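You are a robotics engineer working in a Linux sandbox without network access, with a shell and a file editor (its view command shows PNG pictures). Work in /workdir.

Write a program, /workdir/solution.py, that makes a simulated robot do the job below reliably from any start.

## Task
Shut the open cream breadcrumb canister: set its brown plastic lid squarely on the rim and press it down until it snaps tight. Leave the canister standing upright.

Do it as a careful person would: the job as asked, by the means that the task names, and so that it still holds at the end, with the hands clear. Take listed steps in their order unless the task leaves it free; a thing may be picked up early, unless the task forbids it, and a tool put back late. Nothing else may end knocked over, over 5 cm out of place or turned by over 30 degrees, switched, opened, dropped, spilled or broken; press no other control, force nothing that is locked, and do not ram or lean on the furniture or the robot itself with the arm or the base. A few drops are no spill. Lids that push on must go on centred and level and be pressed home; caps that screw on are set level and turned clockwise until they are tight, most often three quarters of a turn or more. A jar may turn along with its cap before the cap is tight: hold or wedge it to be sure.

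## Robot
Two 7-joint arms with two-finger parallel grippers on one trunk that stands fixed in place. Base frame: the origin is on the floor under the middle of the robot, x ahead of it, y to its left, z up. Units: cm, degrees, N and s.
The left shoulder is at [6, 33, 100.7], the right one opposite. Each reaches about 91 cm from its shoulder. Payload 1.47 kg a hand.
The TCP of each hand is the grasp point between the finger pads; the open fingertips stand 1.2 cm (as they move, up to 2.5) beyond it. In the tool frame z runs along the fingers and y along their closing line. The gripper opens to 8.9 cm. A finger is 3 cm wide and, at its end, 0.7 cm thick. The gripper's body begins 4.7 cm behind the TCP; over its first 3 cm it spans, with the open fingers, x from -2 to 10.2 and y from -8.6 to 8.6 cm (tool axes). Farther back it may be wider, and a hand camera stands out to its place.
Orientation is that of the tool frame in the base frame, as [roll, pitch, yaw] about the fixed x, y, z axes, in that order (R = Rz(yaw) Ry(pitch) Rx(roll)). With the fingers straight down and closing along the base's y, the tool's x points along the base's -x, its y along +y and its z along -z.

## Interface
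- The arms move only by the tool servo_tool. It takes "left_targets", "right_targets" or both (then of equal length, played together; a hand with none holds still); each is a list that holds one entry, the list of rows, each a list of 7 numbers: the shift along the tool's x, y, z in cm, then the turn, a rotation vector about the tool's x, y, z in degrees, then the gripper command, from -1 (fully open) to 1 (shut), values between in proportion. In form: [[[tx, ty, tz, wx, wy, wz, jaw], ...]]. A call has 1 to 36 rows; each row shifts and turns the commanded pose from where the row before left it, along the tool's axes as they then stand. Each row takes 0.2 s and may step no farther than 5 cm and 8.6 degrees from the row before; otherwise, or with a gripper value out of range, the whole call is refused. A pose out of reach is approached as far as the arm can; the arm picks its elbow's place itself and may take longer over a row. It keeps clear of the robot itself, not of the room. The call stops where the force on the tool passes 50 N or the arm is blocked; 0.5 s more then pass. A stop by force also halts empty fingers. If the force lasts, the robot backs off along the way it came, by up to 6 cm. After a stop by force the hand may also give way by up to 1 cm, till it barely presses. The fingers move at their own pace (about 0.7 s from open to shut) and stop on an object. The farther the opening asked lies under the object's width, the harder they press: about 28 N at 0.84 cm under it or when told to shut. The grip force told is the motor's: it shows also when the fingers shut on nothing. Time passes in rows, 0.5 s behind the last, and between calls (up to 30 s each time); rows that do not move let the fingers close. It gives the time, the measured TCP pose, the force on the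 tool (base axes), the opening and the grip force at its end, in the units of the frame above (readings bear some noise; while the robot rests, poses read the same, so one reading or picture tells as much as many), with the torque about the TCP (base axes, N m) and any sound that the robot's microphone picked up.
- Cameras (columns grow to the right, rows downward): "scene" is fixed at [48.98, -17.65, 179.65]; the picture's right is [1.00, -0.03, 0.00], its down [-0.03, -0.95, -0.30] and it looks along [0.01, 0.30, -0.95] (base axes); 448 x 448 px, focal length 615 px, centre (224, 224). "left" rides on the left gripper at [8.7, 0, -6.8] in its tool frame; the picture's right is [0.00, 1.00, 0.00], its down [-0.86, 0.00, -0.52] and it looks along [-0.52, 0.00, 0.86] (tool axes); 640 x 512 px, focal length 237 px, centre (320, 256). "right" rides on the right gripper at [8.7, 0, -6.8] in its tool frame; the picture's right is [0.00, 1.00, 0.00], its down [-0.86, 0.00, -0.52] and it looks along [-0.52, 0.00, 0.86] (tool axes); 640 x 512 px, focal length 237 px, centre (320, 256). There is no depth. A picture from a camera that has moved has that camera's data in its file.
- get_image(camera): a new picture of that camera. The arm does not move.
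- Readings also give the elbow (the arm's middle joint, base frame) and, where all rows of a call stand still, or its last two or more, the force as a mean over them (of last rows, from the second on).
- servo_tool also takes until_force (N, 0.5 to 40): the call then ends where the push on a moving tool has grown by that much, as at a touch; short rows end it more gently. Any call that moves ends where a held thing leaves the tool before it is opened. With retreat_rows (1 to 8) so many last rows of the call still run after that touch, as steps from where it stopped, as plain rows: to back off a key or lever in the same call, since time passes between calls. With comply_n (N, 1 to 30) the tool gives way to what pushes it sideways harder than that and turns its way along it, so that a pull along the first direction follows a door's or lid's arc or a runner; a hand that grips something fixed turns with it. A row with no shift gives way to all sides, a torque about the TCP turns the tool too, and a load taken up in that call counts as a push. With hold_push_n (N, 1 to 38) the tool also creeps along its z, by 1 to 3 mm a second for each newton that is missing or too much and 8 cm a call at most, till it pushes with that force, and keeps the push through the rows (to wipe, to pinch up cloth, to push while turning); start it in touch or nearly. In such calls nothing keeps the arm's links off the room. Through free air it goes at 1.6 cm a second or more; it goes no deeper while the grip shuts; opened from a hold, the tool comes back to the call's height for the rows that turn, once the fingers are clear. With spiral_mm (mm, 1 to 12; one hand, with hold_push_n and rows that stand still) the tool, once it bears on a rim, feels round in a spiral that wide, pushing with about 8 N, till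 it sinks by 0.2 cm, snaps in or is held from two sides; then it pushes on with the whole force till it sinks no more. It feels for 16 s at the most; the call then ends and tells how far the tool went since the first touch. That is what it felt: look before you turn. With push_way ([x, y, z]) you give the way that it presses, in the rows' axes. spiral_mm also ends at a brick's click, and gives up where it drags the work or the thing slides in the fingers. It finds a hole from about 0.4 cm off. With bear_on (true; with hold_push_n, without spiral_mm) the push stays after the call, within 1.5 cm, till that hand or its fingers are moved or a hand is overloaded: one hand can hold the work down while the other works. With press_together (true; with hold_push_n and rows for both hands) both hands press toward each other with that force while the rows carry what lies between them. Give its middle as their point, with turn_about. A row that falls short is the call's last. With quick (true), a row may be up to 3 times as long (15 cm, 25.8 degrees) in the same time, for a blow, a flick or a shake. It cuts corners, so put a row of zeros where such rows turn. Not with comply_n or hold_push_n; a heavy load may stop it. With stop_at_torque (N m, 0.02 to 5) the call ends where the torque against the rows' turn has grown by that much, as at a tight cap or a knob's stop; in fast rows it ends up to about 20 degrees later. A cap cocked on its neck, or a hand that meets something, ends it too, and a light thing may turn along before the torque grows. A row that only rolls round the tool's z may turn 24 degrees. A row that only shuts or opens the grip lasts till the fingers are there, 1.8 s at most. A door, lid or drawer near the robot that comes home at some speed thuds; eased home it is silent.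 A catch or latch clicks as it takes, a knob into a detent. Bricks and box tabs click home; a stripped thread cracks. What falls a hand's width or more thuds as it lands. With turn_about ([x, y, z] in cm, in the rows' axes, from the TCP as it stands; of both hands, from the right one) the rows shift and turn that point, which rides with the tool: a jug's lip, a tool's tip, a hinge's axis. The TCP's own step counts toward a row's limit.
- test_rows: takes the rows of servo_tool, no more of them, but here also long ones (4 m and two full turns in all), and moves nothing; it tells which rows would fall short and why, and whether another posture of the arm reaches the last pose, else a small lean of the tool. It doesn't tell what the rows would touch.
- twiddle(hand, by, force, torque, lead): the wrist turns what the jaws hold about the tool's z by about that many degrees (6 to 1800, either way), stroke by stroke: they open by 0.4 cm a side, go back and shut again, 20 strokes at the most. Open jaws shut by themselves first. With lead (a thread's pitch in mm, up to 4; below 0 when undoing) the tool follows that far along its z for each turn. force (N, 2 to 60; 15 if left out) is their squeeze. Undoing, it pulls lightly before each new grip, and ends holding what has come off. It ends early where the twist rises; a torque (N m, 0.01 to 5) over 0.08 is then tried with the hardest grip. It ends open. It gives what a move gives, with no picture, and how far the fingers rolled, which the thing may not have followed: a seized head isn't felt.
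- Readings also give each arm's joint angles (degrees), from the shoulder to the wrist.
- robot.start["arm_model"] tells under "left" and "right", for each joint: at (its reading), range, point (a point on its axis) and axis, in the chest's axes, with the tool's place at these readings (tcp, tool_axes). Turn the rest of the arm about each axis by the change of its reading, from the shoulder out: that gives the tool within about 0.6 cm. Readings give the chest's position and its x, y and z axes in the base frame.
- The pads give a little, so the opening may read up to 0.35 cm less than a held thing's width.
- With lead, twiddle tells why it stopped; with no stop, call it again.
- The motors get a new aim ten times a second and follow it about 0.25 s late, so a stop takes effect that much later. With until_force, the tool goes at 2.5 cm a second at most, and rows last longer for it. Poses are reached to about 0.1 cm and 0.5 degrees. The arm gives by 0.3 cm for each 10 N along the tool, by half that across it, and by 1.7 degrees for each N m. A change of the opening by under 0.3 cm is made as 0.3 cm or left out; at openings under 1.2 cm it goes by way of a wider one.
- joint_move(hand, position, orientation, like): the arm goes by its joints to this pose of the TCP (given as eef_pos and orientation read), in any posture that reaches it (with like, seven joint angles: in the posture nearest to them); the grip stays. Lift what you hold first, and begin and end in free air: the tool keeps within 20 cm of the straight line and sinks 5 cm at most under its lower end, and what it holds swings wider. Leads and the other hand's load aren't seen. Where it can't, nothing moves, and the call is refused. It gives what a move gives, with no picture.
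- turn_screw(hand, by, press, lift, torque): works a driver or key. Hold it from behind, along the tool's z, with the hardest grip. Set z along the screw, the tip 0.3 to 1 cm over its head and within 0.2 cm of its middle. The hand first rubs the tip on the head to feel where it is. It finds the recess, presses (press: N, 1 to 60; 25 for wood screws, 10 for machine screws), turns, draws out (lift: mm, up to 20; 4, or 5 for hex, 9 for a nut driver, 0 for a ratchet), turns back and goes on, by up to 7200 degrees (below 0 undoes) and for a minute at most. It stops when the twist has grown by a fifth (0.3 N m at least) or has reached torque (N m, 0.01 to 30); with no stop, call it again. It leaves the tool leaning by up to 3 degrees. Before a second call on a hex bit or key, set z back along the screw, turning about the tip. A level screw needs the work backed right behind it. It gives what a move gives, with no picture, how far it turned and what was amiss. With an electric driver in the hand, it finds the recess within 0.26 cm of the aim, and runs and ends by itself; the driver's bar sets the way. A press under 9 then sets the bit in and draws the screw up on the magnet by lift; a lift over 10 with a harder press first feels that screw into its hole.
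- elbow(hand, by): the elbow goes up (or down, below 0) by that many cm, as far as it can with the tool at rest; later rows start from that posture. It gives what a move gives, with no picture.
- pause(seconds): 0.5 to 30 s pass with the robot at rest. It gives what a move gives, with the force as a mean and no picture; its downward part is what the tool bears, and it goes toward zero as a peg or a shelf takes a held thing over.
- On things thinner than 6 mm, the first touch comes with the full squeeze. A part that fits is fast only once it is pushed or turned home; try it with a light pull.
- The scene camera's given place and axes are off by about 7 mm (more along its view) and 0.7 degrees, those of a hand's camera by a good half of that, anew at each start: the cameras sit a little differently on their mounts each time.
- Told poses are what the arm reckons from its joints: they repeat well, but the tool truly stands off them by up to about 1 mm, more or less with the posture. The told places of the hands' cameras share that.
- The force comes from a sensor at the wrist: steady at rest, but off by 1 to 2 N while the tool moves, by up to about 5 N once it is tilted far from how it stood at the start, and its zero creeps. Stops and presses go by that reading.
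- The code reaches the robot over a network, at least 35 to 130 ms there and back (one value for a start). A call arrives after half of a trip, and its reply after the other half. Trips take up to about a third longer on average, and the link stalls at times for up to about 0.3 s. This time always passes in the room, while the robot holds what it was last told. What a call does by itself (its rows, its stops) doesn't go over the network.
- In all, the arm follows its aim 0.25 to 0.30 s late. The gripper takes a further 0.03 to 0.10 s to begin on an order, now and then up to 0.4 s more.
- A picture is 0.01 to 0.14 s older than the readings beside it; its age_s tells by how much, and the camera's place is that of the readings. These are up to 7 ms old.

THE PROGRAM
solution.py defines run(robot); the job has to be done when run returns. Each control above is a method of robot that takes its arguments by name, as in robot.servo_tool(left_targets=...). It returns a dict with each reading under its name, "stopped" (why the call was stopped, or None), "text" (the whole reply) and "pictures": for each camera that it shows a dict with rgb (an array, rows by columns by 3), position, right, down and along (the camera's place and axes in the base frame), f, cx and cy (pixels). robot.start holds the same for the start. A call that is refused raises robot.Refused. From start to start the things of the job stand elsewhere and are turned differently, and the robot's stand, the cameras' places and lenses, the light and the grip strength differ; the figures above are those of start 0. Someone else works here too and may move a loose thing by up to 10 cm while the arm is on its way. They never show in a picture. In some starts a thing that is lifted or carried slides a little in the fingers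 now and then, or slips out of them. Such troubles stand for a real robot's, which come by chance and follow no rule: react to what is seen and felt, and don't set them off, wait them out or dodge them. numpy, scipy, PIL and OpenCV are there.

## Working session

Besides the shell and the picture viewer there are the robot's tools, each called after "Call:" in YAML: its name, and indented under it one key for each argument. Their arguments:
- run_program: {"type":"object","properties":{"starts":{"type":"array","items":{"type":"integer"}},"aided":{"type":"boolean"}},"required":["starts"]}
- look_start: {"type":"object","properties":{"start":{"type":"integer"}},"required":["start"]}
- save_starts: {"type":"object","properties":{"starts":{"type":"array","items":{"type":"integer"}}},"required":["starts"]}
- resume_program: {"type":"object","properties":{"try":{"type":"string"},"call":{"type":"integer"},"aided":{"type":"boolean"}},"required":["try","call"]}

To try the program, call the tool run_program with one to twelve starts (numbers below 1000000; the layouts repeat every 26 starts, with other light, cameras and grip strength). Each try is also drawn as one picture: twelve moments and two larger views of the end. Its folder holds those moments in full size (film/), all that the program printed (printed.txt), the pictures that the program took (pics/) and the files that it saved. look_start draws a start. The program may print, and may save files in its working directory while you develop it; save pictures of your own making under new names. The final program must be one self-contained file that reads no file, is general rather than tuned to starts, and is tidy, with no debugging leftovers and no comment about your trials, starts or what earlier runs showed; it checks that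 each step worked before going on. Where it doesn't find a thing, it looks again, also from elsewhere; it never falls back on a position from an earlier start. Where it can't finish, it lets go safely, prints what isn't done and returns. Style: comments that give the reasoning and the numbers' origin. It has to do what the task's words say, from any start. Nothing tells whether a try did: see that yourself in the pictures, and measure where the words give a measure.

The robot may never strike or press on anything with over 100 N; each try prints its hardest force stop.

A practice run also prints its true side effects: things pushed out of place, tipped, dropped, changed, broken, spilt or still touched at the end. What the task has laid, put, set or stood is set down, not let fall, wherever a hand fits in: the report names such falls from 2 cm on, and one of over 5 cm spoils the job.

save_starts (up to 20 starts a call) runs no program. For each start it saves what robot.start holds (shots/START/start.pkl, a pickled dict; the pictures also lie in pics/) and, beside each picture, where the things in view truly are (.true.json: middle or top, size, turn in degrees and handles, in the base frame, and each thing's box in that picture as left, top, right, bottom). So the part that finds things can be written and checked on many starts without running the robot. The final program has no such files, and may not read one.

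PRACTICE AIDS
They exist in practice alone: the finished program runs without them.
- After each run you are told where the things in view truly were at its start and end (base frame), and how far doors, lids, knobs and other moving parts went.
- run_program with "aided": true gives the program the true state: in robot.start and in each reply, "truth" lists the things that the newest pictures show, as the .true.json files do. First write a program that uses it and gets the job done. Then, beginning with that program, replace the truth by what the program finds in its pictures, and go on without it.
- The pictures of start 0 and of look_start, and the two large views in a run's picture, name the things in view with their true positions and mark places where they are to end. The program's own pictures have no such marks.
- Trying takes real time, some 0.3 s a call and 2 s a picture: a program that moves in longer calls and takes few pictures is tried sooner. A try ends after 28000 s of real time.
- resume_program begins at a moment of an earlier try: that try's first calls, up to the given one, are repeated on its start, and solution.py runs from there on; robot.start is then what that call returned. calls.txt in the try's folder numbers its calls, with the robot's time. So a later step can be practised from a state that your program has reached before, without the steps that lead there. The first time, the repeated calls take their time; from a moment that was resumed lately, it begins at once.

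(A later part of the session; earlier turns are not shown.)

```bash
cd /workdir && wc -l dev/core.py dev/core_v5.py && cat dev/core.py | sed -n 1,420p
```

```text
  1216 dev/core.py
  1096 dev/core_v5.py
  2312 total
"""Shut the breadcrumb canister: set its lid squarely on the rim and press it until it snaps.

One hand does the job, leaning forward so that its camera looks straight down on what it holds.
It measures the rim, takes the lid by its side, lowers it into its seat, lets go and presses it
home with the shut fingertips. The work goes in rounds that each begin with a look at the lid, so
a lid that has slipped, lies cocked or upside down, or was moved is simply taken up from there.

Units are cm, degrees and N, places are in the base frame, and the place of the lid or the rim is
the middle of its top.
"""
import copy
import itertools

import cv2
import numpy as np
from scipy.ndimage import gaussian_filter1d, map_coordinates
from scipy.optimize import differential_evolution, least_squares
from scipy.signal import fftconvolve
from scipy.spatial.transform import Rotation

UP = np.array([0.0, 0.0, 1.0])
LEVEL = Rotation.identity()

# The sizes of the two things, as a hand's camera measures them.
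LID_R, LID_H = 4.41, 0.9    # radius of the lid's outline, and its height
CAN_R, CAN_H = 4.2, 12.0    # the canister's outer radius, and its height
RIM_R = 4.1                 # middle of the bright line that its 0.2 cm wall shows from above
SEAT = 0.5                  # a centred lid sinks this far over the rim before it is pressed

# The robot, from its description and its arm model.
SHOULDER = {'left': np.array([6.0, 33.0, 100.7]), 'right': np.array([6.0, -33.0, 100.7])}
OPENING = 8.88
FINGER_HALF_WIDTH = 1.5
TIP_OPEN, TIP_SHUT = 1.29, 2.49     # how far the fingertips stand beyond the TCP
# Half the outline of the leaning hand below the rim's height, as (ahead of, beside) the lid that it
# takes: camera, fingers, linkage, and the forearm, which is cranked sideways behind the wrist.
HALF_PLAN = [(3.6, 3.5), (1.4, 5.5), (-2.1, 8.6), (-13, 8.6), (-19, 11), (-38, 11)]
HAND_PLAN = np.float32(HALF_PLAN + [(x, -y) for x, y in reversed(HALF_PLAN)])
# The shut hand as the scene camera shows it: half its sizes along the tool's x and y, by the
# distance behind its fingertips.
SHUT_HAND = {0: (1.6, 0.7), 1: (1.6, 1.4), 4: (1.6, 1.5), 6: (2.7, 5.3), 10: (5.5, 5.3)}

# How far from its shoulder an arm works over the rim, by the hand's lean from straight down. At 45
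# degrees the camera is right above a held lid, so that lean is taken wherever it reaches.
REACH = {45.0: 84.0, 57.0: 88.5}
HELD_WIDTH = 8.15   # the jaws read 8.6 to 8.85 cm on the lid; below this they have lost it

TRAVEL = 6.0        # TCP over the rim in transit: 3 cm are left under the fingers or a held lid
BESIDE = 4.5        # the same for a close look at the rim, with half of that room
HOVER = 1.0         # a carried lid passes this far over the rim, so that a slip is no real fall
GUARD = 8.0         # force that ends a move near things; the sensor is off by 2 N while moving
ROUNDS = 30         # a slip, a missed seat, a moved thing or turning the lid each take a round


class Setback(Exception):
    """A step did not work; the job goes on from a fresh look."""


class GiveUp(Exception):
    """The job cannot be finished."""


# ------------------------------------------------------------------------------------ geometry

def level(v):
    """The horizontal part of a vector."""
    return np.array([v[0], v[1], 0.0])


def span(a, b):
    """Horizontal distance between two places."""
    return float(np.linalg.norm(level(a - b)))


def bearing(v):
    return float(np.degrees(np.arctan2(v[1], v[0])))


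def heading(yaw):
    return np.array([np.cos(np.radians(yaw)), np.sin(np.radians(yaw)), 0.0])


def at_height(place, z):
    return np.array([place[0], place[1], z])


def ring(centre, radius, n=120):
    return centre + radius * np.array([heading(yaw) for yaw in np.arange(n) * 360 / n])


def tool_axes(yaw, lean, roll=0.0):
    """Fingers leaning from straight down toward `yaw`, closing level, with the camera on top."""
    return Rotation.from_euler('ZYZ', [yaw, 180 - lean, 180 + roll], degrees=True).as_matrix()


def straight_rows(start, end, step):
    """Rows from one pose (place, axes) to another, of at most `step` cm and 6 degrees each."""
    shift = end[0] - start[0]
    turn = Rotation.from_matrix(start[1].T @ end[1]).as_rotvec(degrees=True)
    n = int(max(np.linalg.norm(shift) / step, np.linalg.norm(turn) / 6)) + 1
    frames = [start[1] @ Rotation.from_rotvec(turn * k / n, degrees=True).as_matrix()
              for k in range(n)]
    return [np.r_[frame.T @ shift, turn] / n for frame in frames]


def low_corner(lean, tip):
    """The lowest edge of the leaning fingers, as (ahead of, below) the TCP."""
    s, c = np.sin(np.radians(lean)), np.cos(np.radians(lean))
    return tip * s - FINGER_HALF_WIDTH * c, tip * c + FINGER_HALF_WIDTH * s


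def shut_hand(axes):
    """Points that fill the first 15 cm of the shut hand, counted from between its fingertips."""
    x, y, back = np.mgrid[-1:1:5j, -1:1:9j, 0:15].reshape(3, -1)
    half_x, half_y = (np.interp(back, list(SHUT_HAND), sizes) for sizes in zip(*SHUT_HAND.values()))
    return np.column_stack([x * half_x, y * half_y, -back]) @ axes.T


def room(points, tops):
    """The least horizontal distance from points to such tops as they don't pass 0.5 cm over."""
    x, y, z = (points.reshape(-1, 1, 3) - tops).T
    return np.min(np.hypot(x, y), where=z < 0.5, initial=np.inf)


# -------------------------------------------------------------------------------------- vision

class View:
    """A picture with its camera; `mount` corrects the told camera by a shift and a turn."""

    def __init__(self, picture, mount=np.zeros(6)):
        rgb = picture['rgb'].astype(np.float32)
        # Most of the room is grey, so the median hue is the camera's colour cast.
        sample = rgb.reshape(-1, 3)[::7]
        self.rgb = rgb / np.median((sample + 1) / (sample.mean(1, keepdims=True) + 1), axis=0)
        self.size = np.array(rgb.shape[1::-1])
        self.f = picture['f']
        self.middle = np.array([picture['cx'], picture['cy']]) - 0.5
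        self.told_eye = np.array(picture['position'], float)
        self.told_axes = np.column_stack([picture[k] for k in ('right', 'down', 'along')])
        self.eye, self.axes = self.mounted(mount)

    def mounted(self, mount):
        turn = Rotation.from_rotvec(mount[3:], degrees=True).as_matrix()
        return self.told_eye + self.told_axes @ mount[:3], self.told_axes @ turn

    def remounted(self, place, mount):
        """Where a place measured in this view lies if the camera is mounted otherwise."""
        eye, axes = self.mounted(mount)
        return eye + axes @ np.linalg.solve(self.axes, place - self.eye)

    def untilted(self, centre, tilt):
        """This view of a world turned about `centre`, in which a thing with that tilt is level."""
        view, back = copy.copy(self), tilt.as_matrix().T
        view.eye, view.axes = centre + back @ (self.eye - centre), back @ self.axes
        return view

    def project(self, points):
        local = (points - self.eye) @ self.axes
        return self.middle + self.f * local[..., :2] / np.maximum(local[..., 2:], 1e-3)

    def on_plane(self, pixels, z):
        """Where the pixels' rays meet the level plane at height z."""
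        xy = (pixels - self.middle) / self.f
        rays = np.column_stack([xy, np.ones(len(xy))]) @ self.axes.T
        return self.eye + rays * (z - self.eye[2]) / np.minimum(rays[:, 2:], -1e-3)

    def silhouette(self, points):
        """A picture that is 1 on the convex body with these corners, and 0 elsewhere."""
        hull = cv2.convexHull(np.int32(np.round(self.project(points))))
        return cv2.fillConvexPoly(np.zeros(self.rgb.shape[:2], np.float32), hull, 1)

    def colour(self, centre, *radii):
        """The median colour on level circles round a place."""
        pixels = self.project(np.vstack([ring(centre, radius, 36) for radius in radii]))
        u, v = np.clip(np.round(pixels), 0, self.size - 1).astype(int).T
        return np.median(self.rgb[v, u], axis=0)

    def hue(self, centre):
        """log(red / green) and log(green / blue) inside a circle of the things' size."""
        return -np.diff(np.log(self.colour(centre, 1.5, 2.5, 3.3) + 6))

    def trace(self, image, outline, reach, detector):
        """The pixels where `detector` answers best, within `reach` px across an outline."""
        pixels = self.project(outline)
        along = np.roll(pixels, -1, 0) - np.roll(pixels, 1, 0)
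        along /= np.linalg.norm(along, axis=1, keepdims=True) + 1e-9
        across = along[:, ::-1] * [1, -1]
        across *= np.sign(np.sum(across * (pixels - pixels.mean(0))))
        steps = np.arange(-reach - 4, reach + 4.1, 0.25)     # 4 px more for the filters' ends
        lines = pixels[:, None] + steps[:, None] * across[:, None]
        profiles = np.mean([map_coordinates(image, (lines + k * along[:, None]).T[::-1], order=1,
                                            mode='nearest').T for k in (-1.5, 0, 1.5)], axis=0)
        answer = detector(profiles)[:, 16:-16]
        best = answer.argmax(1)
        found = lines[np.arange(len(lines)), best + 16]
        good = (answer.max(1) > 1) & (best > 0) & (best < answer.shape[1] - 1)
        return found[good & np.all((found > 2) & (found < self.size - 3), axis=1)]


def fit_circle(views, centre, radius, depths, trace):
    """Fit a circle of known radius; its apparent size gives its height.

    In one view it is taken as level; with more, its tilt is fitted too. `depths` are the heights
    under the top at which the thing adds to its outline. Returns the middle, the tilt and the
    share of the outline that was found within 0.8 px.
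    """
    def tilt(x):
        return Rotation.from_rotvec([*x[3:], 0], degrees=True) if len(x) > 3 else LEVEL

    def levelled(x):
        return [view.untilted(x[:3], tilt(x)) for view in views] if len(x) > 3 else views

    def misfit(x, traces, scales):
        misses = []
        for view, pixels, scale in zip(levelled(x), traces, scales):
            radii = [np.linalg.norm(view.on_plane(pixels, x[2] - depth)[:, :2] - x[:2], axis=1)
                     for depth in depths]
            misses.append((np.min(radii, axis=0) - radius) * scale)
        return np.concatenate(misses)

    x = centre if len(views) == 1 else np.r_[centre, 0, 0]
    # The outline is sought in ever narrower bands, given as shares of the radius.
    for band in (0.16, 0.08, 0.04, 0.0) if len(views) == 1 else (0.16, 0.16, 0.08, 0.04, 0.0):
        distances = np.array([(x[:3] - view.eye) @ view.axes[:, 2] for view in views])
        if distances.min() < 5:
            return centre, LEVEL, 0.0
        scales = [view.f / distance for view, distance in zip(views, distances)]
        reach = max(2, round(band * radius * max(scales)))
        traces = [trace(view, x[:3], reach) for view in levelled(x)]
        if min(map(len, traces)) < 30:
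            return centre, LEVEL, 0.0
        for soft in (reach / 3, 0.5):
            x = least_squares(misfit, x, args=(traces, scales), loss='cauchy', f_scale=soft).x
    return x[:3], tilt(x), np.sum(np.abs(misfit(x, traces, scales)) < 0.8) / 120 / len(views)


def brownness(view):
    """0.25 to 0.45 on the lid; below 0.15 on the floor, the tray and the crumbs."""
    r, g, b = np.moveaxis(np.log(cv2.GaussianBlur(view.rgb, (0, 0), 1.2) + 6), -1, 0)
    return (r - g) - 0.4 * np.abs(g - b)


def brown_blobs(view):
    """Rough places of the lid, were it one of the reddish brown patches in the picture."""
    brown = brownness(view)
    thinnest = cv2.getStructuringElement(cv2.MORPH_ELLIPSE, (13, 13))   # drops the label's bands
    for threshold in (0.2, 0.1, 0.3):
        mask = cv2.morphologyEx(np.uint8(brown > threshold), cv2.MORPH_OPEN, thinnest)
        for contour in cv2.findContours(mask, cv2.RETR_EXTERNAL, cv2.CHAIN_APPROX_NONE)[0]:
            if cv2.contourArea(contour) > 400:
                # A level circle stays a circle on any level plane; only its size changes.
                flat = view.on_plane(contour[:, 0].astype(float), view.eye[2] - 100) - view.eye
                (x, y), radius = cv2.minEnclosingCircle(np.float32(flat[:, :2]))
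                yield view.eye + np.array([x, y, -100]) * LID_R / radius


def trace_lid(view, top, reach):
    """The lid's outline: where the picture ceases to be reddish."""
    outline = ring(top, LID_R)
    # Where the lid's side faces the camera, the outline is its lower edge.
    outline[np.sum((outline - top) * (view.eye - outline), axis=1) > 0, 2] -= LID_H
    return view.trace(view.rgb[..., 0] - view.rgb[..., 1], outline, reach,
                      lambda profiles: -3 * gaussian_filter1d(profiles, 4, order=1))


def trace_lid_top(view, top, reach):
    """The part of that outline where the lid's side is hidden, and so the top edge for certain."""
    pixels = trace_lid(view, top, reach)
    points = view.on_plane(pixels, top[2])
    return pixels[np.sum((points - top) * (view.eye - points), axis=1) < 0]


def find_lid(view, guess=None):
    """The place of the lid, taken as level, or None."""
    best, best_share = None, 0.62
    for rough in ([] if guess is None else [guess]) + list(brown_blobs(view)):
        top, _, share = fit_circle([view], rough, LID_R, (0, LID_H / 2, LID_H), trace_lid)
        red, yellow = view.hue(top)
        # The lid's red is 0.3 to 0.55; tomato red lies above 0.75.
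        if share > best_share and max(0.15, 0.8 * yellow) < red < 0.7:
            best, best_share = top, share
        if best_share > 0.9:
            break
    return best


def shows_underside(view, lid):
    """The lid's top is evenly lit; inside its skirt it is a quarter darker than 1 cm farther in."""
    return view.colour(lid, 3.8, 3.95).sum() < 0.88 * view.colour(lid, 2.6, 2.9).sum()


def brown_votes(view, rim):
    """A hand's picture as +1 where it is brown, -1 where it is not, and 0 where it cannot tell."""
    votes = np.float32(np.where(np.abs(brownness(view) - 0.4) < 0.25, 1, -1))
    # The gripper's body fills the foot of the picture, and the fingers its lower corners.
    x, y = ((np.indices(view.size).T - view.middle) / view.f).transpose(2, 0, 1)
    votes[(y > 0.7) | ((y > 0.12) & (np.abs(x) > 0.33) & (votes < 0))] = 0
    canister = np.vstack([ring(rim - depth * UP, CAN_R + 0.2, 24) for depth in (0, CAN_H)])
    return votes * (1 - view.silhouette(canister))


def find_standing_lid(views, near, rim):
    """The middle and the tilt of a lid on edge, or None: the disc that covers the most votes."""
    votes = [brown_votes(view, rim) for view in views]
    counter = rim[2] - CAN_H
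    edges = np.vstack([ring(side * LID_H / 2 * UP, LID_R, 18) for side in (-1, 1)])

    def pose(x):
        tilt = Rotation.from_euler('ZY', x[2:], degrees=True)
        return at_height(x, counter - tilt.apply(edges)[:, 2].min()), tilt

    def covered(x, images):
        middle, tilt = pose(x)
        outline = middle + tilt.apply(edges)
        return sum(np.vdot(view.silhouette(outline), image) for view, image in zip(views, images))

    # Roughly, it is where the views agree on brown at the height of its middle.
    plan = at_height(near, counter + 4) + 0.5 * np.mgrid[-50:50, -50:50, 0:1].T[0]
    agreed = sum(cv2.remap(image, np.float32(view.project(plan)), None, cv2.INTER_NEAREST)
                 for view, image in zip(views, votes))
    x, y, _ = plan.reshape(-1, 3)[cv2.GaussianBlur(np.maximum(agreed, 0), (0, 0), 4).argmax()]
    best = differential_evolution(lambda x: -covered(x, votes), seed=0, maxiter=40, polish=False,
                                  bounds=[(x - 4, x + 4), (y - 4, y + 4), (0, 360), (25, 90)])
    # Face on, the lid covers about 3000 px.
    print('DBG', -best.fun, covered(best.x, np.abs(votes)))
    return pose(best.x) if -best.fun > max(1000, 0.6 * covered(best.x, np.abs(votes))) else None


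def round_edges(view, cream, z):
    """Rough places of the rim: where edges close a circle of its size near height z."""
    cell = 0.12
    corners = view.on_plane(view.size * np.array([(0, 0), (0, 1), (1, 0), (1, 1.0)]), z)[:, :2]
    sight = 1.6 * (view.eye[2] - z) + CAN_R     # beyond 58 degrees a circle is too flat to use
    low = np.maximum(corners.min(0), view.eye[:2] - sight)
    high = np.minimum(corners.max(0), view.eye[:2] + sight)
    if np.any(high - low < 2 * CAN_R):
        return
    x, y = np.meshgrid(np.arange(low[0], high[0], cell), np.arange(low[1], high[1], cell))
    pixels = np.float32(view.project(np.dstack([x, y, np.full_like(x, z)])))
    plan = cv2.remap(cream, pixels, None, cv2.INTER_LINEAR, borderMode=cv2.BORDER_REPLICATE)
    dy, dx = np.gradient(cv2.GaussianBlur(plan, (0, 0), 1.0))
    # Squaring the gradient drops its sign, so the score is 1 if all edges on the circle run along
    # it, whatever lies behind them, and near 0 on the speckled counter.
    edges = (dx + 1j * dy) ** 2 / (dx ** 2 + dy ** 2 + 1.5 ** 2)
    grid = np.arange(-45, 46) * cell
    offset = grid + 1j * grid[:, None]
    sizes = (0.86, 0.93, 1.0, 1.07, 1.14)       # the height may be some cm off
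    scores = []
    for size in sizes:
        band = np.exp(-0.5 * ((np.abs(offset) - size * RIM_R) / 0.18) ** 2)
        kernel = band * np.exp(-2j * np.angle(offset)) / band.sum()
        scores.append(fftconvolve(edges, kernel, mode='same').real)
    scores = np.array(scores)
    for _ in range(5):
        k, i, j = np.unravel_index(scores.argmax(), scores.shape)
        if scores[k, i, j] < 0.3:
            return
        yield view.eye + (np.array([x[i, j], y[i, j], z]) - view.eye) / sizes[k]
        scores[:, np.hypot(x - x[i, j], y - y[i, j]) < 2.5] = 0


def find_rim(view, z):
    """The place of the open canister's rim, which is expected near height z, or None."""
    if view.eye[2] < z + 8:
        return None
    r, g, b = np.moveaxis(view.rgb, -1, 0)
    bright = (r + g - b) / 2

    def trace(view, top, reach):
        return view.trace(bright, ring(top, RIM_R), reach,
                          lambda p: gaussian_filter1d(p, 2.5) - gaussian_filter1d(p, 6))

    for rough in round_edges(view, bright - 0.3 * b, z):
        top, _, share = fit_circle([view], rough, RIM_R, (0,), trace)
        red, yellow = view.hue(top)
        # Inner wall and crumbs are yellowish (0.25 to 0.45) with little red, unlike the lid.
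        if share > 0.55 and abs(top[2] - z) < 5 and yellow > max(0.1, 1.2 * red):
            return top
    return None


def fit_mount(rim_sightings, lid_touch=None):
    """How the hand's camera sits on its mount, from several views of the rim.

    Only the right mount puts the rim in one place in all views. They leave the shift along the
    fingers open; a sighting of the lid with its height as found by touch settles that.
    Returns the mount and the largest disagreement that is left between the views.
    """
    def misses(x):
        return np.array([view.remounted(rim, x[:6]) - x[6:] for view, rim in rim_sightings])

    def errors(x):
        # Each term is divided by its spread: the mount is off by about 0.4 cm and 0.4 degrees,
        # and a circle's size tells its height less well than its outline tells its middle.
        terms = [x[:6] / 0.4, (misses(x) / [0.03, 0.03, 0.08]).ravel()]
        if lid_touch:
            view, lid, z = lid_touch
            terms.append([(view.remounted(lid, x[:6])[2] - z) / 0.06])
        return np.concatenate(terms)

    x = least_squares(errors, np.r_[np.zeros(6), rim_sightings[-1][1]]).x
    return x[:6], np.abs(misses(x)[:, :2]).max()


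# ----------------------------------------------------------------------------------------- arms

class Senses:
    """The robot's newest readings and the sounds heard so far, shared by both arms."""

    def __init__(self, reading):
        self.reading = reading
        self.heard = ''


class Arm:
    """One arm with its hand and camera."""

    def __init__(self, robot, side, senses):
        self.robot, self.side, self.senses = robot, side, senses
        self.shoulder = SHOULDER[side]
```

```bash
cd /workdir && sed -n 420,820p dev/core.py
```

```text
        self.shoulder = SHOULDER[side]
        self.jaw = -1.0
        self.lean = min(REACH)
        self.leaning = False        # it starts with its fingers straight down
        self.mount = np.zeros(6)
        self.height_doubt = 1.3     # how far off its camera may be about heights

    def read(self, name):
        return np.array(self.senses.reading[f'{self.side}_{name}'], float)

    @property
    def place(self):
        return self.read('eef_pos')

    @property
    def axes(self):
        return Rotation.from_euler('xyz', self.read('orientation'), degrees=True).as_matrix()

    def call(self, control, **arguments):
        """Run a control, note what it tells, and return why it was stopped, if it was."""
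        try:
            reply = control(**arguments)
        except self.robot.Refused as refusal:
            raise Setback(f'a move was refused ({refusal})') from None
        self.senses.reading = reply
        self.senses.heard += str(reply.get('heard', ''))
        return reply['stopped']

    def play(self, rows, **options):
        for i in range(0, len(rows), 36):
            options[f'{self.side}_targets'] = [[[*map(float, row), self.jaw]
                                                for row in rows[i:i + 36]]]
            stopped = self.call(self.robot.servo_tool, **options)
            if stopped:
                return stopped
        return None

    def look(self):
        """A picture from a steady hand, as it is up to 0.14 s older than its camera's place."""
        # The arm still creeps by half a millimetre when a move returns, and may sway for longer.
        self.call(self.robot.pause, seconds=0.5)
        for _ in range(4):
            before = self.place
            picture = self.robot.get_image(camera=self.side)['pictures'][self.side]
            self.call(self.robot.pause, seconds=0.5)
            if np.linalg.norm(self.place - before) < 0.05:
                break
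        return View(picture, self.mount)

    def load(self):
        """The downward force that the resting hand bears, with the sensor's offset in it."""
        self.call(self.robot.pause, seconds=1.0)
        return -self.read('wrist_force')[2]

    def set_opening(self, width):
        self.jaw = 1 - 2 * width / OPENING
        self.play([np.zeros(6)])

    def outward(self, place):
        """The yaw that keeps the whole arm in one upright plane through its shoulder."""
        return bearing(place - self.shoulder)

    def head_for(self, place, axes, step, corner=None, **options):
        """Go straight toward a pose, or round a corner, where a still row lets the arm catch up.

        Rows count from the measured pose, so errors don't add up.
        """
        start, rows = (self.place, self.axes), []
        if corner is not None:
            rows = straight_rows(start, (corner, self.axes), step) + [np.zeros(6)]
            start = corner, self.axes
        return self.play(rows + straight_rows(start, (place, axes), step), **options)

    def go(self, place, axes=None, step=3.0, within=0.4, guarded=False):
        """Go to a pose, by default leaning outward, and make sure that the hand got there."""
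        axes = tool_axes(self.outward(place), self.lean) if axes is None else axes
        options = {'until_force': GUARD} if guarded else {}
        for _ in range(4):
            stopped = self.head_for(place, axes, step, **options)
            if stopped:
                raise Setback(f'a move was stopped ({stopped})')
            miss = np.linalg.norm(self.place - place)
            skew = np.degrees(Rotation.from_matrix(self.axes.T @ axes).magnitude())
            if miss < within and skew < 1:
                return
        if miss > within + 0.2 or skew > 2:
            raise Setback(f'the {self.side} hand stays {miss:.1f} cm short of a pose')

    def touch_down(self, z, axes, step):
        """Sink until something is touched, at height z at the lowest; tells whether it was."""
        # The arm lags and gives, so it aims 0.5 cm deeper; 2 N is just above the sensor's error.
        return bool(self.head_for(at_height(self.place, z - 0.5), axes, step, until_force=2))

    def rise(self, z):
        """Straight up to at least height z; after a push the first move only takes the load off."""
        for _ in range(3):
            if self.place[2] < z - 0.5:
                self.head_for(at_height(self.place, z), self.axes, 1.0)

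    def swing_to(self, place, lean):
        """Reach a leaning pose by the joints, elbow up, where straight moves are followed best."""
        def angle(a, b, facing):
            cosine = (a * a + b * b - facing * facing) / (2 * a * b)
            return np.degrees(np.arccos(np.clip(cosine, -1, 1)))

        # From the arm model: the wrist lies 24.67 cm behind the TCP and 7.6 cm off its axis; upper
        # arm and forearm are 29.77 and 35.11 cm long, and cranked by 10.16 and 12.75 degrees.
        s, c = np.sin(np.radians(lean)), np.cos(np.radians(lean))
        out = span(place, self.shoulder) - 24.67 * s - 7.6 * c
        up = place[2] - self.shoulder[2] + 24.67 * c - 7.6 * s
        upper, fore, chord = 29.77, 35.11, np.hypot(out, up)
        lift = np.degrees(np.arctan2(out, up)) - angle(upper, chord, fore) - 10.16
        bend = 180 - angle(upper, fore, chord) + 10.16 + 12.75
        yaw = self.outward(place)
        joints = np.array([yaw if self.side == 'right' else -yaw, lift, 0, bend, 0,
                           180 - lean - lift - bend, 0])
        angles = Rotation.from_matrix(tool_axes(yaw, lean)).as_euler('xyz', degrees=True)
        stopped = self.call(self.robot.joint_move, hand=self.side, position=place.tolist(),
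                            orientation=angles.tolist(), like=joints.tolist())
        self.leaning = True
        if stopped:
            raise Setback(f'a move was stopped ({stopped})')

    def hover(self, place, z):
        """Bring the camera, which is 2 cm ahead of the TCP, as nearly over a place as it goes."""
        # The arm reaches less far higher up, and cannot fold up closer than 36 cm.
        reach = REACH[self.lean] - 0.4 * (z - self.shoulder[2])
        distance = np.clip(span(place, self.shoulder) - 2, 36, reach)
        self.go(at_height(self.shoulder + distance * heading(self.outward(place)), z))

    def park(self):
        """High in front of its own shoulder: clear of the counter, the other arm and the view."""
        sign = np.sign(self.shoulder[1])
        place = self.shoulder + [29, 7 * sign, 23]
        if self.leaning:
            self.rise(place[2] - 8)
            self.swing_to(place, 15)    # leaning more, the elbow would have no room
        else:
            self.head_for(place, tool_axes(180 + 35 * sign, 0), 3.0)


# ------------------------------------------------------------------------------------------ job

class Job:
    def __init__(self, robot):
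        self.robot = robot
        self.senses = Senses(robot.start)
        self.arms = [Arm(robot, side, self.senses) for side in SHOULDER]
        self.arm = None             # the arm that does the job
        self.rim = self.lid = None  # where they were last seen
        self.tilt = LEVEL           # the lid's
        self.upside_down = False
        self.home = None            # where the lid was first found: free counter for certain
        self.missed_at = None       # where the lid lay when it last could not be taken
        self.rim_sightings = []     # the views that fix the working hand's camera
        self.held = None            # the lid's place in the tool's frame while it is held
        self.grip_lean = None       # the hand's lean at which the held lid is level
        self.set_on_before = False  # whether the lid was ever let go as seated
        self.pressed = False        # whether the lid was pressed since it was last set down

    def on_canister(self):
        return self.lid[2] > self.rim[2] - 2

    def seated(self):
        """Seated, the lid is level and SEAT lower; caught on the rim, it tilts SEAT / its width."""
        return (self.on_canister() and self.lid[2] < self.rim[2] + LID_H - SEAT / 2
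                and np.degrees(self.tilt.magnitude()) < 2.5 and not self.upside_down)

    def snapped(self):
        return 'snap' in self.senses.heard

    # Finding the things

    def scene(self):
        return View(self.robot.get_image(camera='scene')['pictures']['scene'])

    def first_views(self):
        """The pictures at hand, then the scene with the arms aside, then each hand from above."""
        for camera in ('scene', 'left', 'right'):
            yield View(self.robot.start['pictures'][camera])
        for arm in self.arms:
            arm.park()
        yield self.scene()
        for arm in self.arms:
            for yaw in (0, -35 * np.sign(arm.shoulder[1])):
                arm.swing_to(arm.shoulder + 52 * heading(yaw) + 23 * UP, arm.lean)
                yield arm.look()
            arm.park()

    def survey(self):
        """Find both things roughly. The lid lies on the counter and so tells the rim's height."""
        views = []
        for view in self.first_views():
            views.append(view)
            if self.lid is None:
                self.lid = self.home = find_lid(view)
            while views and self.lid is not None:
                self.rim = find_rim(views.pop(0), self.lid[2] - LID_H + CAN_H)
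                if self.rim is not None:
                    return
        raise GiveUp('the lid was not found' if self.lid is None else 'the canister was not found')

    def views_of(self, last):
        """The hand's from over a place, from higher up and from all round it; last the scene."""
        arm = self.arm
        arm.rise(self.rim[2] + TRAVEL)
        for place, higher in [(last, 2), (last, 8), *((place, 8) for place in ring(last, 16, 5))]:
            arm.hover(place, self.rim[2] + TRAVEL + higher)
            yield arm.look()
        yield self.scene()

    def search(self, find, last, name):
        for view in self.views_of(last):
            found = find(view)
            if found is not None:
                return found, view
        raise GiveUp(f'the {name} is no longer to be found')

    def search_rim(self, last):
        return self.search(lambda view: find_rim(view, self.rim[2]), last, 'canister')[0]

    def locate_lid(self):
        """See from right above the lid which side is up, and with a slanting view how it tilts."""
        def find(view):
            lid = find_lid(view)
            return lid if lid is not None and -CAN_H - 3 < lid[2] - self.rim[2] < 4 else None

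        arm = self.arm
        for _ in range(3):
            last = self.lid
            self.lid, above = self.search(find, last, 'lid')
            if span(last, self.lid) < 4:
                break
        self.upside_down = shows_underside(above, self.lid)
        # About 30 degrees off upright, and from a little to one side, which needs less room.
        way = heading(arm.outward(self.lid) + 30)
        arm.hover(self.lid - 0.55 * (above.eye[2] - self.lid[2]) * way, self.rim[2] + TRAVEL)
        self.lid, self.tilt, share = fit_circle([above, arm.look()], self.lid, LID_R, (0,),
                                                trace_lid_top)
        if share < 0.6:
            raise Setback('the two views of the lid disagree')
        # From this far the tilt is good to 4 degrees; a prop only 1 cm high gives nearly 7.
        if not self.on_canister() and (np.degrees(self.tilt.magnitude()) < 7
                                       or span(self.lid, self.home) < 2):
            self.tilt = LEVEL
        if self.seated() or (self.on_canister() and span(self.lid, self.rim) > CAN_R):
            self.rim = at_height(self.lid, self.rim[2])     # the lid shows where the canister is

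    def stand_off(self):
        """The TCP's place from which the rim shows beside a held lid.

        It lies toward the lid's first place, so over the counter; 11 cm off, so that the lid
        hides none of the rim; and at most 65 degrees round from behind, or a finger would.
        """
        outward = self.arm.outward(self.rim)
        side = np.clip((bearing(self.rim - self.home) - outward + 180) % 360 - 180, -65, 65)
        return self.rim - heading(outward) - 11 * heading(outward + side) + BESIDE * UP

    def measure_rim(self):
        """Measure the rim; the first time from five poses, which gives the camera's true mount.

        The last pose is the one in which the lid is to be set on, so that what error is left in
        the camera and the arm is the same for the rim and for the held lid, and cancels.
        """
        arm = self.arm
        self.rim = self.search_rim(self.rim)
        if span(self.rim, arm.shoulder) > REACH[arm.lean]:
            raise Setback('the canister stands too far for this hand')
        outward = arm.outward(self.rim)
        ahead = heading(outward)
        poses = [(self.rim - 8 * ahead + 13 * UP, None),
                 (self.rim - 2.5 * ahead + 8 * UP, tool_axes(outward, arm.lean, 35)),
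                 (self.rim - 2.5 * ahead + 8 * UP, tool_axes(outward, arm.lean, -35)),
                 (self.stand_off(), None),
                 (self.rim - ahead + BESIDE * UP, None)]
        sightings = []
        for place, axes in poses[-1:] if self.rim_sightings else poses:
            arm.go(place, axes)
            view = arm.look()
            rim = find_rim(view, self.rim[2])
            if rim is None or span(rim, self.rim) > 2:
                raise Setback('the canister is not where it was')
            sightings.append((view, rim))
        if not self.rim_sightings:
            mount, disagreement = fit_mount(sightings)
            if disagreement > 0.15:
                raise Setback('the views of the rim disagree')
            arm.mount, self.rim_sightings = mount, sightings
        self.rim = view.remounted(rim, arm.mount)

    def see_lid(self, tolerance):
        """Measure the lid anew, at its known tilt; it has to be about where it is expected."""
        view = self.arm.look()
        lid = find_lid(view.untilted(self.lid, self.tilt), self.lid)
        if lid is None or span(lid, self.lid) > tolerance or abs(lid[2] - self.lid[2]) > 1.5:
            raise Setback('the lid is not where it should be')
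        self.lid = self.lid + self.tilt.apply(lid - self.lid)
        return view

    # Choosing an arm and keeping it clear of the canister

    def clearance(self, place, yaw):
        """The room between the canister and a hand that holds the lid at a place beside it."""
        x, y, _ = span(self.rim, place) * heading(bearing(self.rim - place) - yaw)
        return -cv2.pointPolygonTest(HAND_PLAN, (float(x), float(y)), True) - CAN_R

    def wrist_turn(self, arm, *places):
        """The least turn from outward that keeps the hand clear at these places, or None."""
        low = [place for place in places if place[2] < self.rim[2] - 2]
        for turn in sorted(range(-90, 91, 5), key=abs):
            if all(self.clearance(place, arm.outward(places[0]) + turn) > 0.8 for place in low):
                return turn
        return None

    def free_place(self):
        """The lid's first place, or beyond it so as to leave the hand room beside the canister."""
        away = heading(bearing(self.home - self.rim))
        return self.rim + max(span(self.home, self.rim), 15) * away - (CAN_H - LID_H) * UP

    def furthest(self, way, limit):
        """How far the lid can be carried along a way while it and the hand stay 1.5 cm clear."""
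        for distance in np.arange(0, limit, 0.5):
            place = self.lid + (distance + 0.5) * way
            if min(self.clearance(place, self.arm.outward(place)),
                   span(place, self.rim) - LID_R - CAN_R) < 1.5:
                return distance
        return limit

    def best_arm(self):
        """The arm that reaches both things with the least stretch and turn, and its lean."""
        options = []
        for arm in self.arms:
            stretch = max(span(self.lid, arm.shoulder), span(self.rim, arm.shoulder))
            turn = self.wrist_turn(arm, self.lid)
            leans = [lean for lean in REACH if lean >= arm.lean and stretch < REACH[lean]]
            if leans:
                # In degrees of wrist turn: a nearly straight arm follows badly, and a change of
                # arms costs the camera's calibration.
                cost = 120 if turn is None else abs(turn)
                cost += 0.2 * stretch + 3 * max(stretch - 76, 0) + 35 * (arm is not self.arm)
                options.append((cost, arm, min(leans)))
        if not options:
            raise GiveUp('no hand reaches both the lid and the canister')
        return min(options, key=lambda option: option[0])[1:]

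    def come_over_lid(self):
        """By the joints, high over both things, as such a move may sink by 5 cm."""
        arm, z = self.arm, self.rim[2] + 13
        arm.rise(z)
        arm.swing_to(at_height(self.lid - 6 * heading(arm.outward(self.lid)), z), arm.lean)

    def change_arm(self):
        """Bring the best arm over the counter, unless it is there; tells whether it had to."""
        arm, lean = self.best_arm()
        if (arm, lean) == (self.arm, arm.lean):
            return False
        for other in self.arms:
            if other is not arm:
                other.park()
        arm.lean = lean
        self.arm, self.rim_sightings, arm.height_doubt = arm, [], 1.3
        self.come_over_lid()
        return True

    # Taking and leaving the lid

    def feel_counter(self, view, axes):
        """Touch the counter behind the lid; its height completes the camera's mount."""
        arm = self.arm
        lid_over_tcp = LID_H - low_corner(self.grip_lean, TIP_OPEN)[1]
        if not arm.touch_down(self.lid[2] - lid_over_tcp - arm.height_doubt, axes, 0.12):
            raise Setback('the fingers found no counter behind the lid')
        top = arm.place[2] + lid_over_tcp
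        if top > self.lid[2] + arm.height_doubt:
            raise Setback('the fingers touched something higher than the counter')
        mount, _ = fit_mount(self.rim_sightings, (view, self.lid, top))
        rim_view, rim = self.rim_sightings[-1]
        self.rim = self.rim + rim_view.remounted(rim, mount) - rim_view.remounted(rim, arm.mount)
        self.lid = at_height(view.remounted(self.lid, mount), top)
        arm.mount = mount

    def squeeze(self):
        """Close the jaws on the lid, and see where it then is in them."""
        arm = self.arm
        # Well under the lid's width for the full squeeze, but not shut: the tips would grow
        # by 1.2 cm into the counter if the lid got away.
        arm.set_opening(7.6)
        if arm.read('width') < 8.45:
            raise Setback('the grip on the lid is too shallow')
        self.held = arm.axes.T @ (self.lid - arm.place)
        self.see_held()

    def deepen_grip(self, place):
        """Once a squeeze has centred the lid, the jaws can slide on without pushing it away.

        Its widest would stick in the open jaws, so they give some back if they cannot close at all.
        """
        arm = self.arm
        for back in (0.0, 0.2):
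            arm.set_opening(OPENING)
            self.held, wide_open = None, arm.read('width')
```

```bash
cd /workdir && sed -n 820,1220p dev/core.py
```

```text
            self.held, wide_open = None, arm.read('width')
            arm.head_for(place - back * heading(bearing(arm.axes[:, 2])), arm.axes, 0.1)
            self.squeeze()
            if arm.read('width') < wide_open - 0.02:
                return

    def pick(self, lean):
        """Take the lid by its side, with the hand tilted as the lid is.

        The lid is as wide as the open jaws, so they cannot come down over it. They slide in
        from behind, just above its lower edge, until they are nearly at its widest, and squeeze.
        """
        arm = self.arm
        self.grip_lean = lean
        yaw = arm.outward(self.lid) + self.wrist_turn(arm, self.lid)
        axes = self.tilt.as_matrix() @ tool_axes(yaw, lean)
        corner_ahead, corner_below = low_corner(lean, TIP_OPEN)
        gap = 0.15                  # the tips come 0.06 cm lower as they close on the lid
        # With the lid this far ahead of the TCP, the fingers' ends are at its top edge's middle.
        lead = corner_ahead + (LID_H - gap) / np.tan(np.radians(lean))

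        def grip_place(back):
            offset = (corner_below + gap - LID_H) * UP - (lead + back) * heading(yaw)
            return self.lid + self.tilt.apply(offset)

        arm.go(at_height(grip_place(3.5), self.rim[2] + TRAVEL), axes)
        # The canister tips at half a newton, which no guard would feel: look before going down.
        rim = find_rim(arm.look(), self.rim[2])
        if rim is not None and span(rim, self.rim) > 1.5 and not self.on_canister():
            raise Setback('the canister has been moved')
        arm.go(grip_place(3.5) + 2.5 * UP, axes, guarded=True)
        view = self.see_lid(1.0)
        self.missed_at = self.lid
        if not self.on_canister():
            self.feel_counter(view, axes)
        arm.go(grip_place(3), axes, step=0.5, within=0.1, guarded=self.on_canister())
        # 0.45 cm short, the pads still have 0.1 cm of room each, as much as the aim may be off.
        arm.go(grip_place(0.45), axes, step=0.3, within=0.1, guarded=True)
        self.see_lid(0.7)
        self.squeeze()
        # That will do to shift or turn it; for the lift to the rim it gets a safer hold.
        if not (self.on_canister() or self.upside_down):
            self.deepen_grip(grip_place(0))
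        self.tilt, self.missed_at, arm.height_doubt = LEVEL, None, 0.4

    def check_grip(self):
        arm = self.arm
        self.lid = arm.place + arm.axes @ self.held
        if arm.read('width') < HELD_WIDTH:
            raise Setback('the lid has slipped out of the fingers')

    def see_held(self):
        """Check that the lid is still held, and see where, as it may slide in the fingers."""
        self.check_grip()
        view = self.see_lid(1.5)
        self.held = self.arm.axes.T @ (self.lid - self.arm.place)
        return view

    def holding(self, lid):
        """The hand's pose that holds the lid level at a place."""
        axes = tool_axes(self.arm.outward(lid), self.grip_lean)
        return lid - axes @ self.held, axes

    def let_go(self):
        """Open, back out the way the fingers came in, and rise."""
        arm = self.arm
        if self.held is not None:
            self.lid, self.held = arm.place + arm.axes @ self.held, None
        arm.set_opening(OPENING)
        behind = arm.place - 3 * heading(bearing(arm.axes[:, 2])) + 0.3 * UP
        if arm.place[2] < self.rim[2] + 4:
            arm.head_for(behind, arm.axes, 0.3, until_force=GUARD)
        arm.rise(self.rim[2] + TRAVEL)

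    def clear_hand(self):
        """After a setback: lay a held lid on the counter, and lift the open hand clear."""
        arm = self.arm
        if arm is None:
            return
        if self.held is not None and arm.read('width') > HELD_WIDTH:
            self.check_grip()
            place, yaw = arm.place + 0.5 * UP, bearing(arm.axes[:, 2])
            if self.on_canister():
                arm.rise(self.rim[2] + BESIDE)
                place = at_height(self.free_place(), arm.place[2])
                yaw = arm.outward(place) + (self.wrist_turn(arm, self.free_place()) or 0)
            axes = tool_axes(yaw, self.grip_lean)
            arm.go(place, axes)
            arm.touch_down(self.rim[2] - CAN_H + LID_H, axes, 0.3)
        self.let_go()

    # Setting the lid on

    def canister_unmoved(self):
        """Whether the scene camera, which is good to 2 cm, shows it where it was measured."""
        rim = find_rim(self.scene(), self.rim[2])
        return rim is not None and span(rim, self.rim) < 2.5

    def carry(self):
        """Bring the lid over the rim, and keep it no higher than it must be, in case it slips.

        It stays a finger's width over the counter as far as the canister, and goes up and across
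        in one move.
        """
        arm = self.arm
        if not self.on_canister():
            way = heading(bearing(self.rim - self.lid))
            distance = self.furthest(way, span(self.rim, self.lid))
            if distance > 2:
                place, axes = self.holding(self.lid + distance * way + 2 * UP)
                arm.head_for(place, axes, 1.5, corner=arm.place + 2 * UP)
                self.check_grip()
        place, axes = self.holding(self.rim + (LID_H + HOVER) * UP)
        arm.head_for(place, axes, 3.5, corner=at_height(arm.place, place[2] + 0.4))
        self.check_grip()

    def check_rim(self):
        """With the lid in hand, see from beside the canister where it now stands."""
        arm = self.arm
        for _ in range(4):
            arm.rise(self.rim[2] + BESIDE)
            if span(self.rim, arm.shoulder) > REACH[arm.lean]:
                raise Setback('the canister stands too far for this hand')
            arm.go(self.stand_off(), tool_axes(arm.outward(self.stand_off()), self.grip_lean))
            rim = find_rim(self.see_held(), self.rim[2])
            if rim is None:
                rim = self.search_rim(self.stand_off())
            shift = span(rim, self.rim)
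            # From the side the rim is measured to about 0.05 cm, from above to half of that.
            if shift > 0.1:
                self.rim = at_height(rim, self.rim[2])
            if shift < 0.5:
                arm.go(*self.holding(self.rim + (LID_H + HOVER + 0.4) * UP))
                return
        raise Setback('the canister does not stay in one place')

    def try_seat(self, offset):
        """Centre the lid just over the rim and lower it; tells whether it sank into its seat."""
        arm = self.arm
        arm.rise(self.rim[2] + 3)
        gap = 0.4
        over = self.rim + offset + (LID_H + gap) * UP
        for _ in range(4):
            arm.go(*self.holding(over), step=0.3, within=0.1, guarded=True)
            self.see_held()
            if span(self.lid, over) < 0.04:
                break
        # Slowly, as the stop comes 0.25 s late and the grip is slight.
        touched = arm.touch_down(arm.place[2] - gap - SEAT - 0.5, self.holding(over)[1], 0.05)
        self.check_grip()
        return self.snapped() or (touched and self.seated())

    def place_lid(self):
        """Set the held lid into its seat. Where that fails or has failed, the rim is seen anew."""
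        centred = np.zeros(3)
        straight_on = not self.set_on_before and (self.on_canister() or self.canister_unmoved())
        if straight_on:
            self.carry()
        if not (straight_on and self.try_seat(centred)):
            self.check_rim()
            # The skirt has about 0.12 cm of play on each side; six tries round cover twice that.
            if not any(self.try_seat(offset) for offset in [centred, *ring(centred, 0.15, 6)]):
                raise Setback('the lid does not sink into its seat')
        self.set_on_before = True
        self.let_go()

    # Righting a lid that has fallen badly

    def fingertips_over(self, spot, yaw):
        """Bring the shut fingertips' lowest edge 1.5 cm over a spot; gives the pose to meet it."""
        arm = self.arm
        axes = tool_axes(yaw, arm.lean)
        corner_ahead, corner_below = low_corner(arm.lean, TIP_SHUT)
        place = spot - corner_ahead * heading(yaw) + corner_below * UP
        arm.go(at_height(place, self.rim[2] + TRAVEL), axes)
        arm.set_opening(0)
        arm.go(place + 1.5 * UP, axes, guarded=True)
        return place, axes

    def fingertips_on_lid(self, spot, yaw):
        place, axes = self.fingertips_over(spot, yaw)
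        if not self.arm.touch_down(place[2] - LID_H - 0.4, axes, 0.1):
            raise Setback('the lid was not under the fingers')

    def drag(self, wish):
        """Slide the lid up to 6 cm over the counter, as nearly along `wish` as there is room.

        A flat lid follows fingertips that press on its front. On a propped one they would slide
        off, so they start clear behind its upper edge, 0.6 cm under the top, and rake it along.
        """
        arm = self.arm
        propped = self.tilt is not LEVEL
        for swerve in sorted(range(-90, 91, 30), key=abs):
            way = heading(bearing(wish) + swerve)
            shift = min(6, np.linalg.norm(level(wish))) * way
            spot = self.lid + 2.3 * way
            if propped:
                spot = self.lid - self.tilt.apply(LID_R * way) - 1.8 * way - 0.6 * UP
            turn = self.wrist_turn(arm, spot, spot + shift)
            if turn is not None and span(self.lid + shift / 4, self.rim) > min(
                    span(self.lid, self.rim), LID_R + CAN_R + 4):
                break
        else:
            raise GiveUp('the lid lies where no hand gets at it')
        if propped:
            place, axes = self.fingertips_over(spot, arm.outward(spot) + turn)
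            arm.head_for(place, axes, 0.1, until_force=2)
            arm.head_for(arm.place + shift, axes, 0.3, until_force=3)
        else:
            self.fingertips_on_lid(spot, arm.outward(spot) + turn)
            arm.head_for(arm.place + shift, arm.axes, 0.3, hold_push_n=4,
                         push_way=(arm.axes.T @ -UP).tolist())
        self.lid, self.missed_at = self.lid + shift, None
        arm.rise(self.rim[2] + TRAVEL)
        arm.set_opening(OPENING)

    def turn_over(self):
        """Bring an upturned lid on edge, a little past upright, and let it tip over.

        Rolling a leaning hand half round turns the lid by the sum of its leans before and after:
        60 and 50 degrees, at which the lid's edge is still lower than the hand's camera.
        """
        arm = self.arm
        self.pick(60)
        yaw = bearing(arm.axes[:, 2])
        # It tips back toward the hand, so it is let go ahead of where it lay; and with its edge
        # 1.5 cm up, to clear the fingertips, or it would tip into the open jaws and stick there.
        stand = self.lid + self.furthest(heading(yaw), 3) * heading(yaw) + (LID_R + 0.5) * UP
        # The camera swings round on the side away from the canister.
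        roll = np.copysign(160, (self.rim - self.lid) @ heading(yaw + 90))
        axes = tool_axes(yaw, 50, roll)
        place = stand - axes @ self.held
        arm.head_for(place + 1.5 * UP, tool_axes(yaw, 50), 2.0,
                     corner=at_height(arm.place, place[2] + 1.5))
        self.check_grip()
        arm.play([np.r_[np.zeros(5), roll / 12]] * 12)
        self.check_grip()
        arm.go(place, axes)
        self.held = None
        arm.set_opening(OPENING)
        arm.call(self.robot.pause, seconds=1.0)
        self.come_over_lid()

    def toppling_strokes(self, tilt):
        """Level strokes of the shut fingertips through the standing lid, each with its merit.

        They start clear of the lid, keep clear of the canister and don't push toward it. Best
        is one that meets the lid high and square, with a straight wrist, and leaves it room.
        """
        edge = self.lid + tilt.apply(ring(np.zeros(3), LID_R, 36))
        aims = self.lid + tilt.apply(ring(np.zeros(3), LID_R - 0.5, 18))
        aims = aims[aims[:, 2] > self.lid[2] - 1]
        ways = [way for way in ring(np.zeros(3), 1, 18) if way @ (self.lid - self.rim) > 0]
        normal, free = heading(bearing(tilt.apply(UP))), self.free_place()
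        for turn, aim, way in itertools.product(range(-45, 46, 15), aims, ways):
            yaw = self.arm.outward(self.lid) + turn
            hand = aim + shut_hand(tool_axes(yaw, self.arm.lean))
            run_up = next((k for k in range(2, 8) if room(hand - k * way, edge) > 1), None)
            if run_up is None:
                continue
            shifts = np.arange(-run_up, 7)[:, None] * way
            if room(hand + shifts[:, None], self.rim) > CAN_R + 0.6:
                landing = self.lid + np.copysign(LID_R, way @ normal) * normal
                merit = abs(way @ normal) * (aim[2] - free[2]) - 0.02 * abs(turn)
                merit += min(span(landing, self.rim), LID_R + CAN_R) - 0.1 * span(landing, free)
                yield merit, yaw, aim + shifts

    def topple(self):
        """Look for a lid that stands on edge, and push it over; tells whether there was one."""
        arm = self.arm
        views = list(self.views_of(self.lid))[:-1]
        rims = [rim for rim in (find_rim(view, self.rim[2]) for view in views) if rim is not None]
        if rims:
            self.rim = at_height(np.median(rims, axis=0), self.rim[2])
        found = find_standing_lid(views, self.lid, self.rim)
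        if found is None:
            return False
        self.lid, tilt = found
        strokes = sorted(self.toppling_strokes(tilt), key=lambda stroke: stroke[0])
        if not strokes:
            raise GiveUp('the lid stands where no hand gets at it')
        _, yaw, path = strokes[-1]
        axes = tool_axes(yaw, arm.lean)
        start, end = path[[0, -1]] - TIP_SHUT * axes[:, 2]
        arm.go(at_height(start, self.rim[2] + TRAVEL), axes)
        arm.set_opening(0)
        arm.go(start, axes, step=1.0, within=0.2, guarded=True)
        arm.head_for(end, axes, 0.3, until_force=3)
        self.lid = at_height(path[-2], self.rim[2] - CAN_H + LID_H)
        arm.rise(self.rim[2] + TRAVEL)
        arm.set_opening(OPENING)
        return True

    def free_lid(self):
        """Drag or turn a lid that cannot be taken as it lies; tells whether it had to."""
        if self.on_canister():
            return False
        turn = self.wrist_turn(self.arm, self.lid)
        cramped = turn is None or abs(turn) > (15 if self.upside_down else 45)
        missed = self.missed_at is not None and span(self.missed_at, self.lid) < 2.5
        if self.tilt is not LEVEL:      # it leans on something: downhill is away from that
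            self.drag(6 * heading(bearing(self.tilt.apply(UP))))
        elif (cramped or missed) and span(self.free_place(), self.lid) > 1.5:
            self.drag(self.free_place() - self.lid)
        elif turn is None:
            self.drag(self.lid - self.rim)
        elif self.upside_down:
            self.turn_over()
        else:
            return False
        return True

    # Pressing it home

    def press(self):
        """Press the middle of the seated lid with the shut fingertips until it snaps."""
        arm = self.arm
        self.fingertips_on_lid(self.lid, arm.outward(self.lid))
        for force in (25, 35):      # push fits take 30 N at most, and the sensor may be 5 N off
            arm.play([np.zeros(6)] * 6, hold_push_n=force, push_way=(arm.axes.T @ -UP).tolist())
            if self.snapped():
                break
        self.pressed = True
        arm.rise(self.rim[2] + TRAVEL)
        arm.set_opening(OPENING)

    def canister_hangs_on(self, free_load):
        """A light pull on the gripped lid: if it is fast, the hand bears the canister's weight."""
        arm = self.arm
        start, axes = arm.place, arm.axes
        arm.go(start + 0.8 * UP, axes, step=0.1)
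        if arm.load() - free_load < 0.7:    # the lid weighs about 0.15 N, the canister 1.2 N
            return False
        arm.touch_down(start[2] + 0.3, axes, 0.05)
        return True

    def one_round(self):
        """Take the job a step on from whatever state it is in; tells whether it is done."""
        # Straight moves may swing the elbow out sideways, where the arm follows less exactly.
        if not self.change_arm() and abs(self.arm.read('joint angles')[2]) > 60:
            self.come_over_lid()
        try:
            self.locate_lid()
        except (Setback, GiveUp):
            if self.topple():
                return False
            raise
        if not self.pressed and (self.seated() or self.snapped()):
            self.press()
            return False
        if self.seated() and self.snapped():
            return True
        if not self.on_canister():
            self.measure_rim()
        if self.change_arm() or self.free_lid():
            return False
        free_load = self.arm.load() if self.on_canister() else None
        # A lid that tilts away from the hand must not cost it its lean, and with that its reach.
        self.pick(self.arm.lean + np.degrees(self.tilt.magnitude()))
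        # If eye and ear don't both say that it is shut, a pull decides.
        maybe_fast = free_load is not None and (self.pressed or self.snapped())
        if maybe_fast and self.canister_hangs_on(free_load):
            self.let_go()
            return self.pressed
        self.pressed, self.senses.heard = False, ''
        self.place_lid()
        return False

    def do(self):
        self.survey()
        troubled = False
        for _ in range(ROUNDS):
            try:
                if troubled:
                    self.clear_hand()
                troubled = False
                if self.one_round():
                    return
            except Setback as setback:
                print(f'Starting over, as {setback}.')
                troubled = True
        raise GiveUp(f'the lid was not snapped tight in {ROUNDS} rounds')


def run(robot):
    job = Job(robot)
    try:
        job.do()
        print('Done: the lid is snapped tight and the canister stands upright.')
    except (GiveUp, Setback) as reason:
        print(f'Not done: the canister is not shut, as {reason}.')
    try:
        job.clear_hand()
        if job.arm is not None:
            job.arm.park()
    except Setback as reason:
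        print(f'The hand could not be drawn back, as {reason}.')
```

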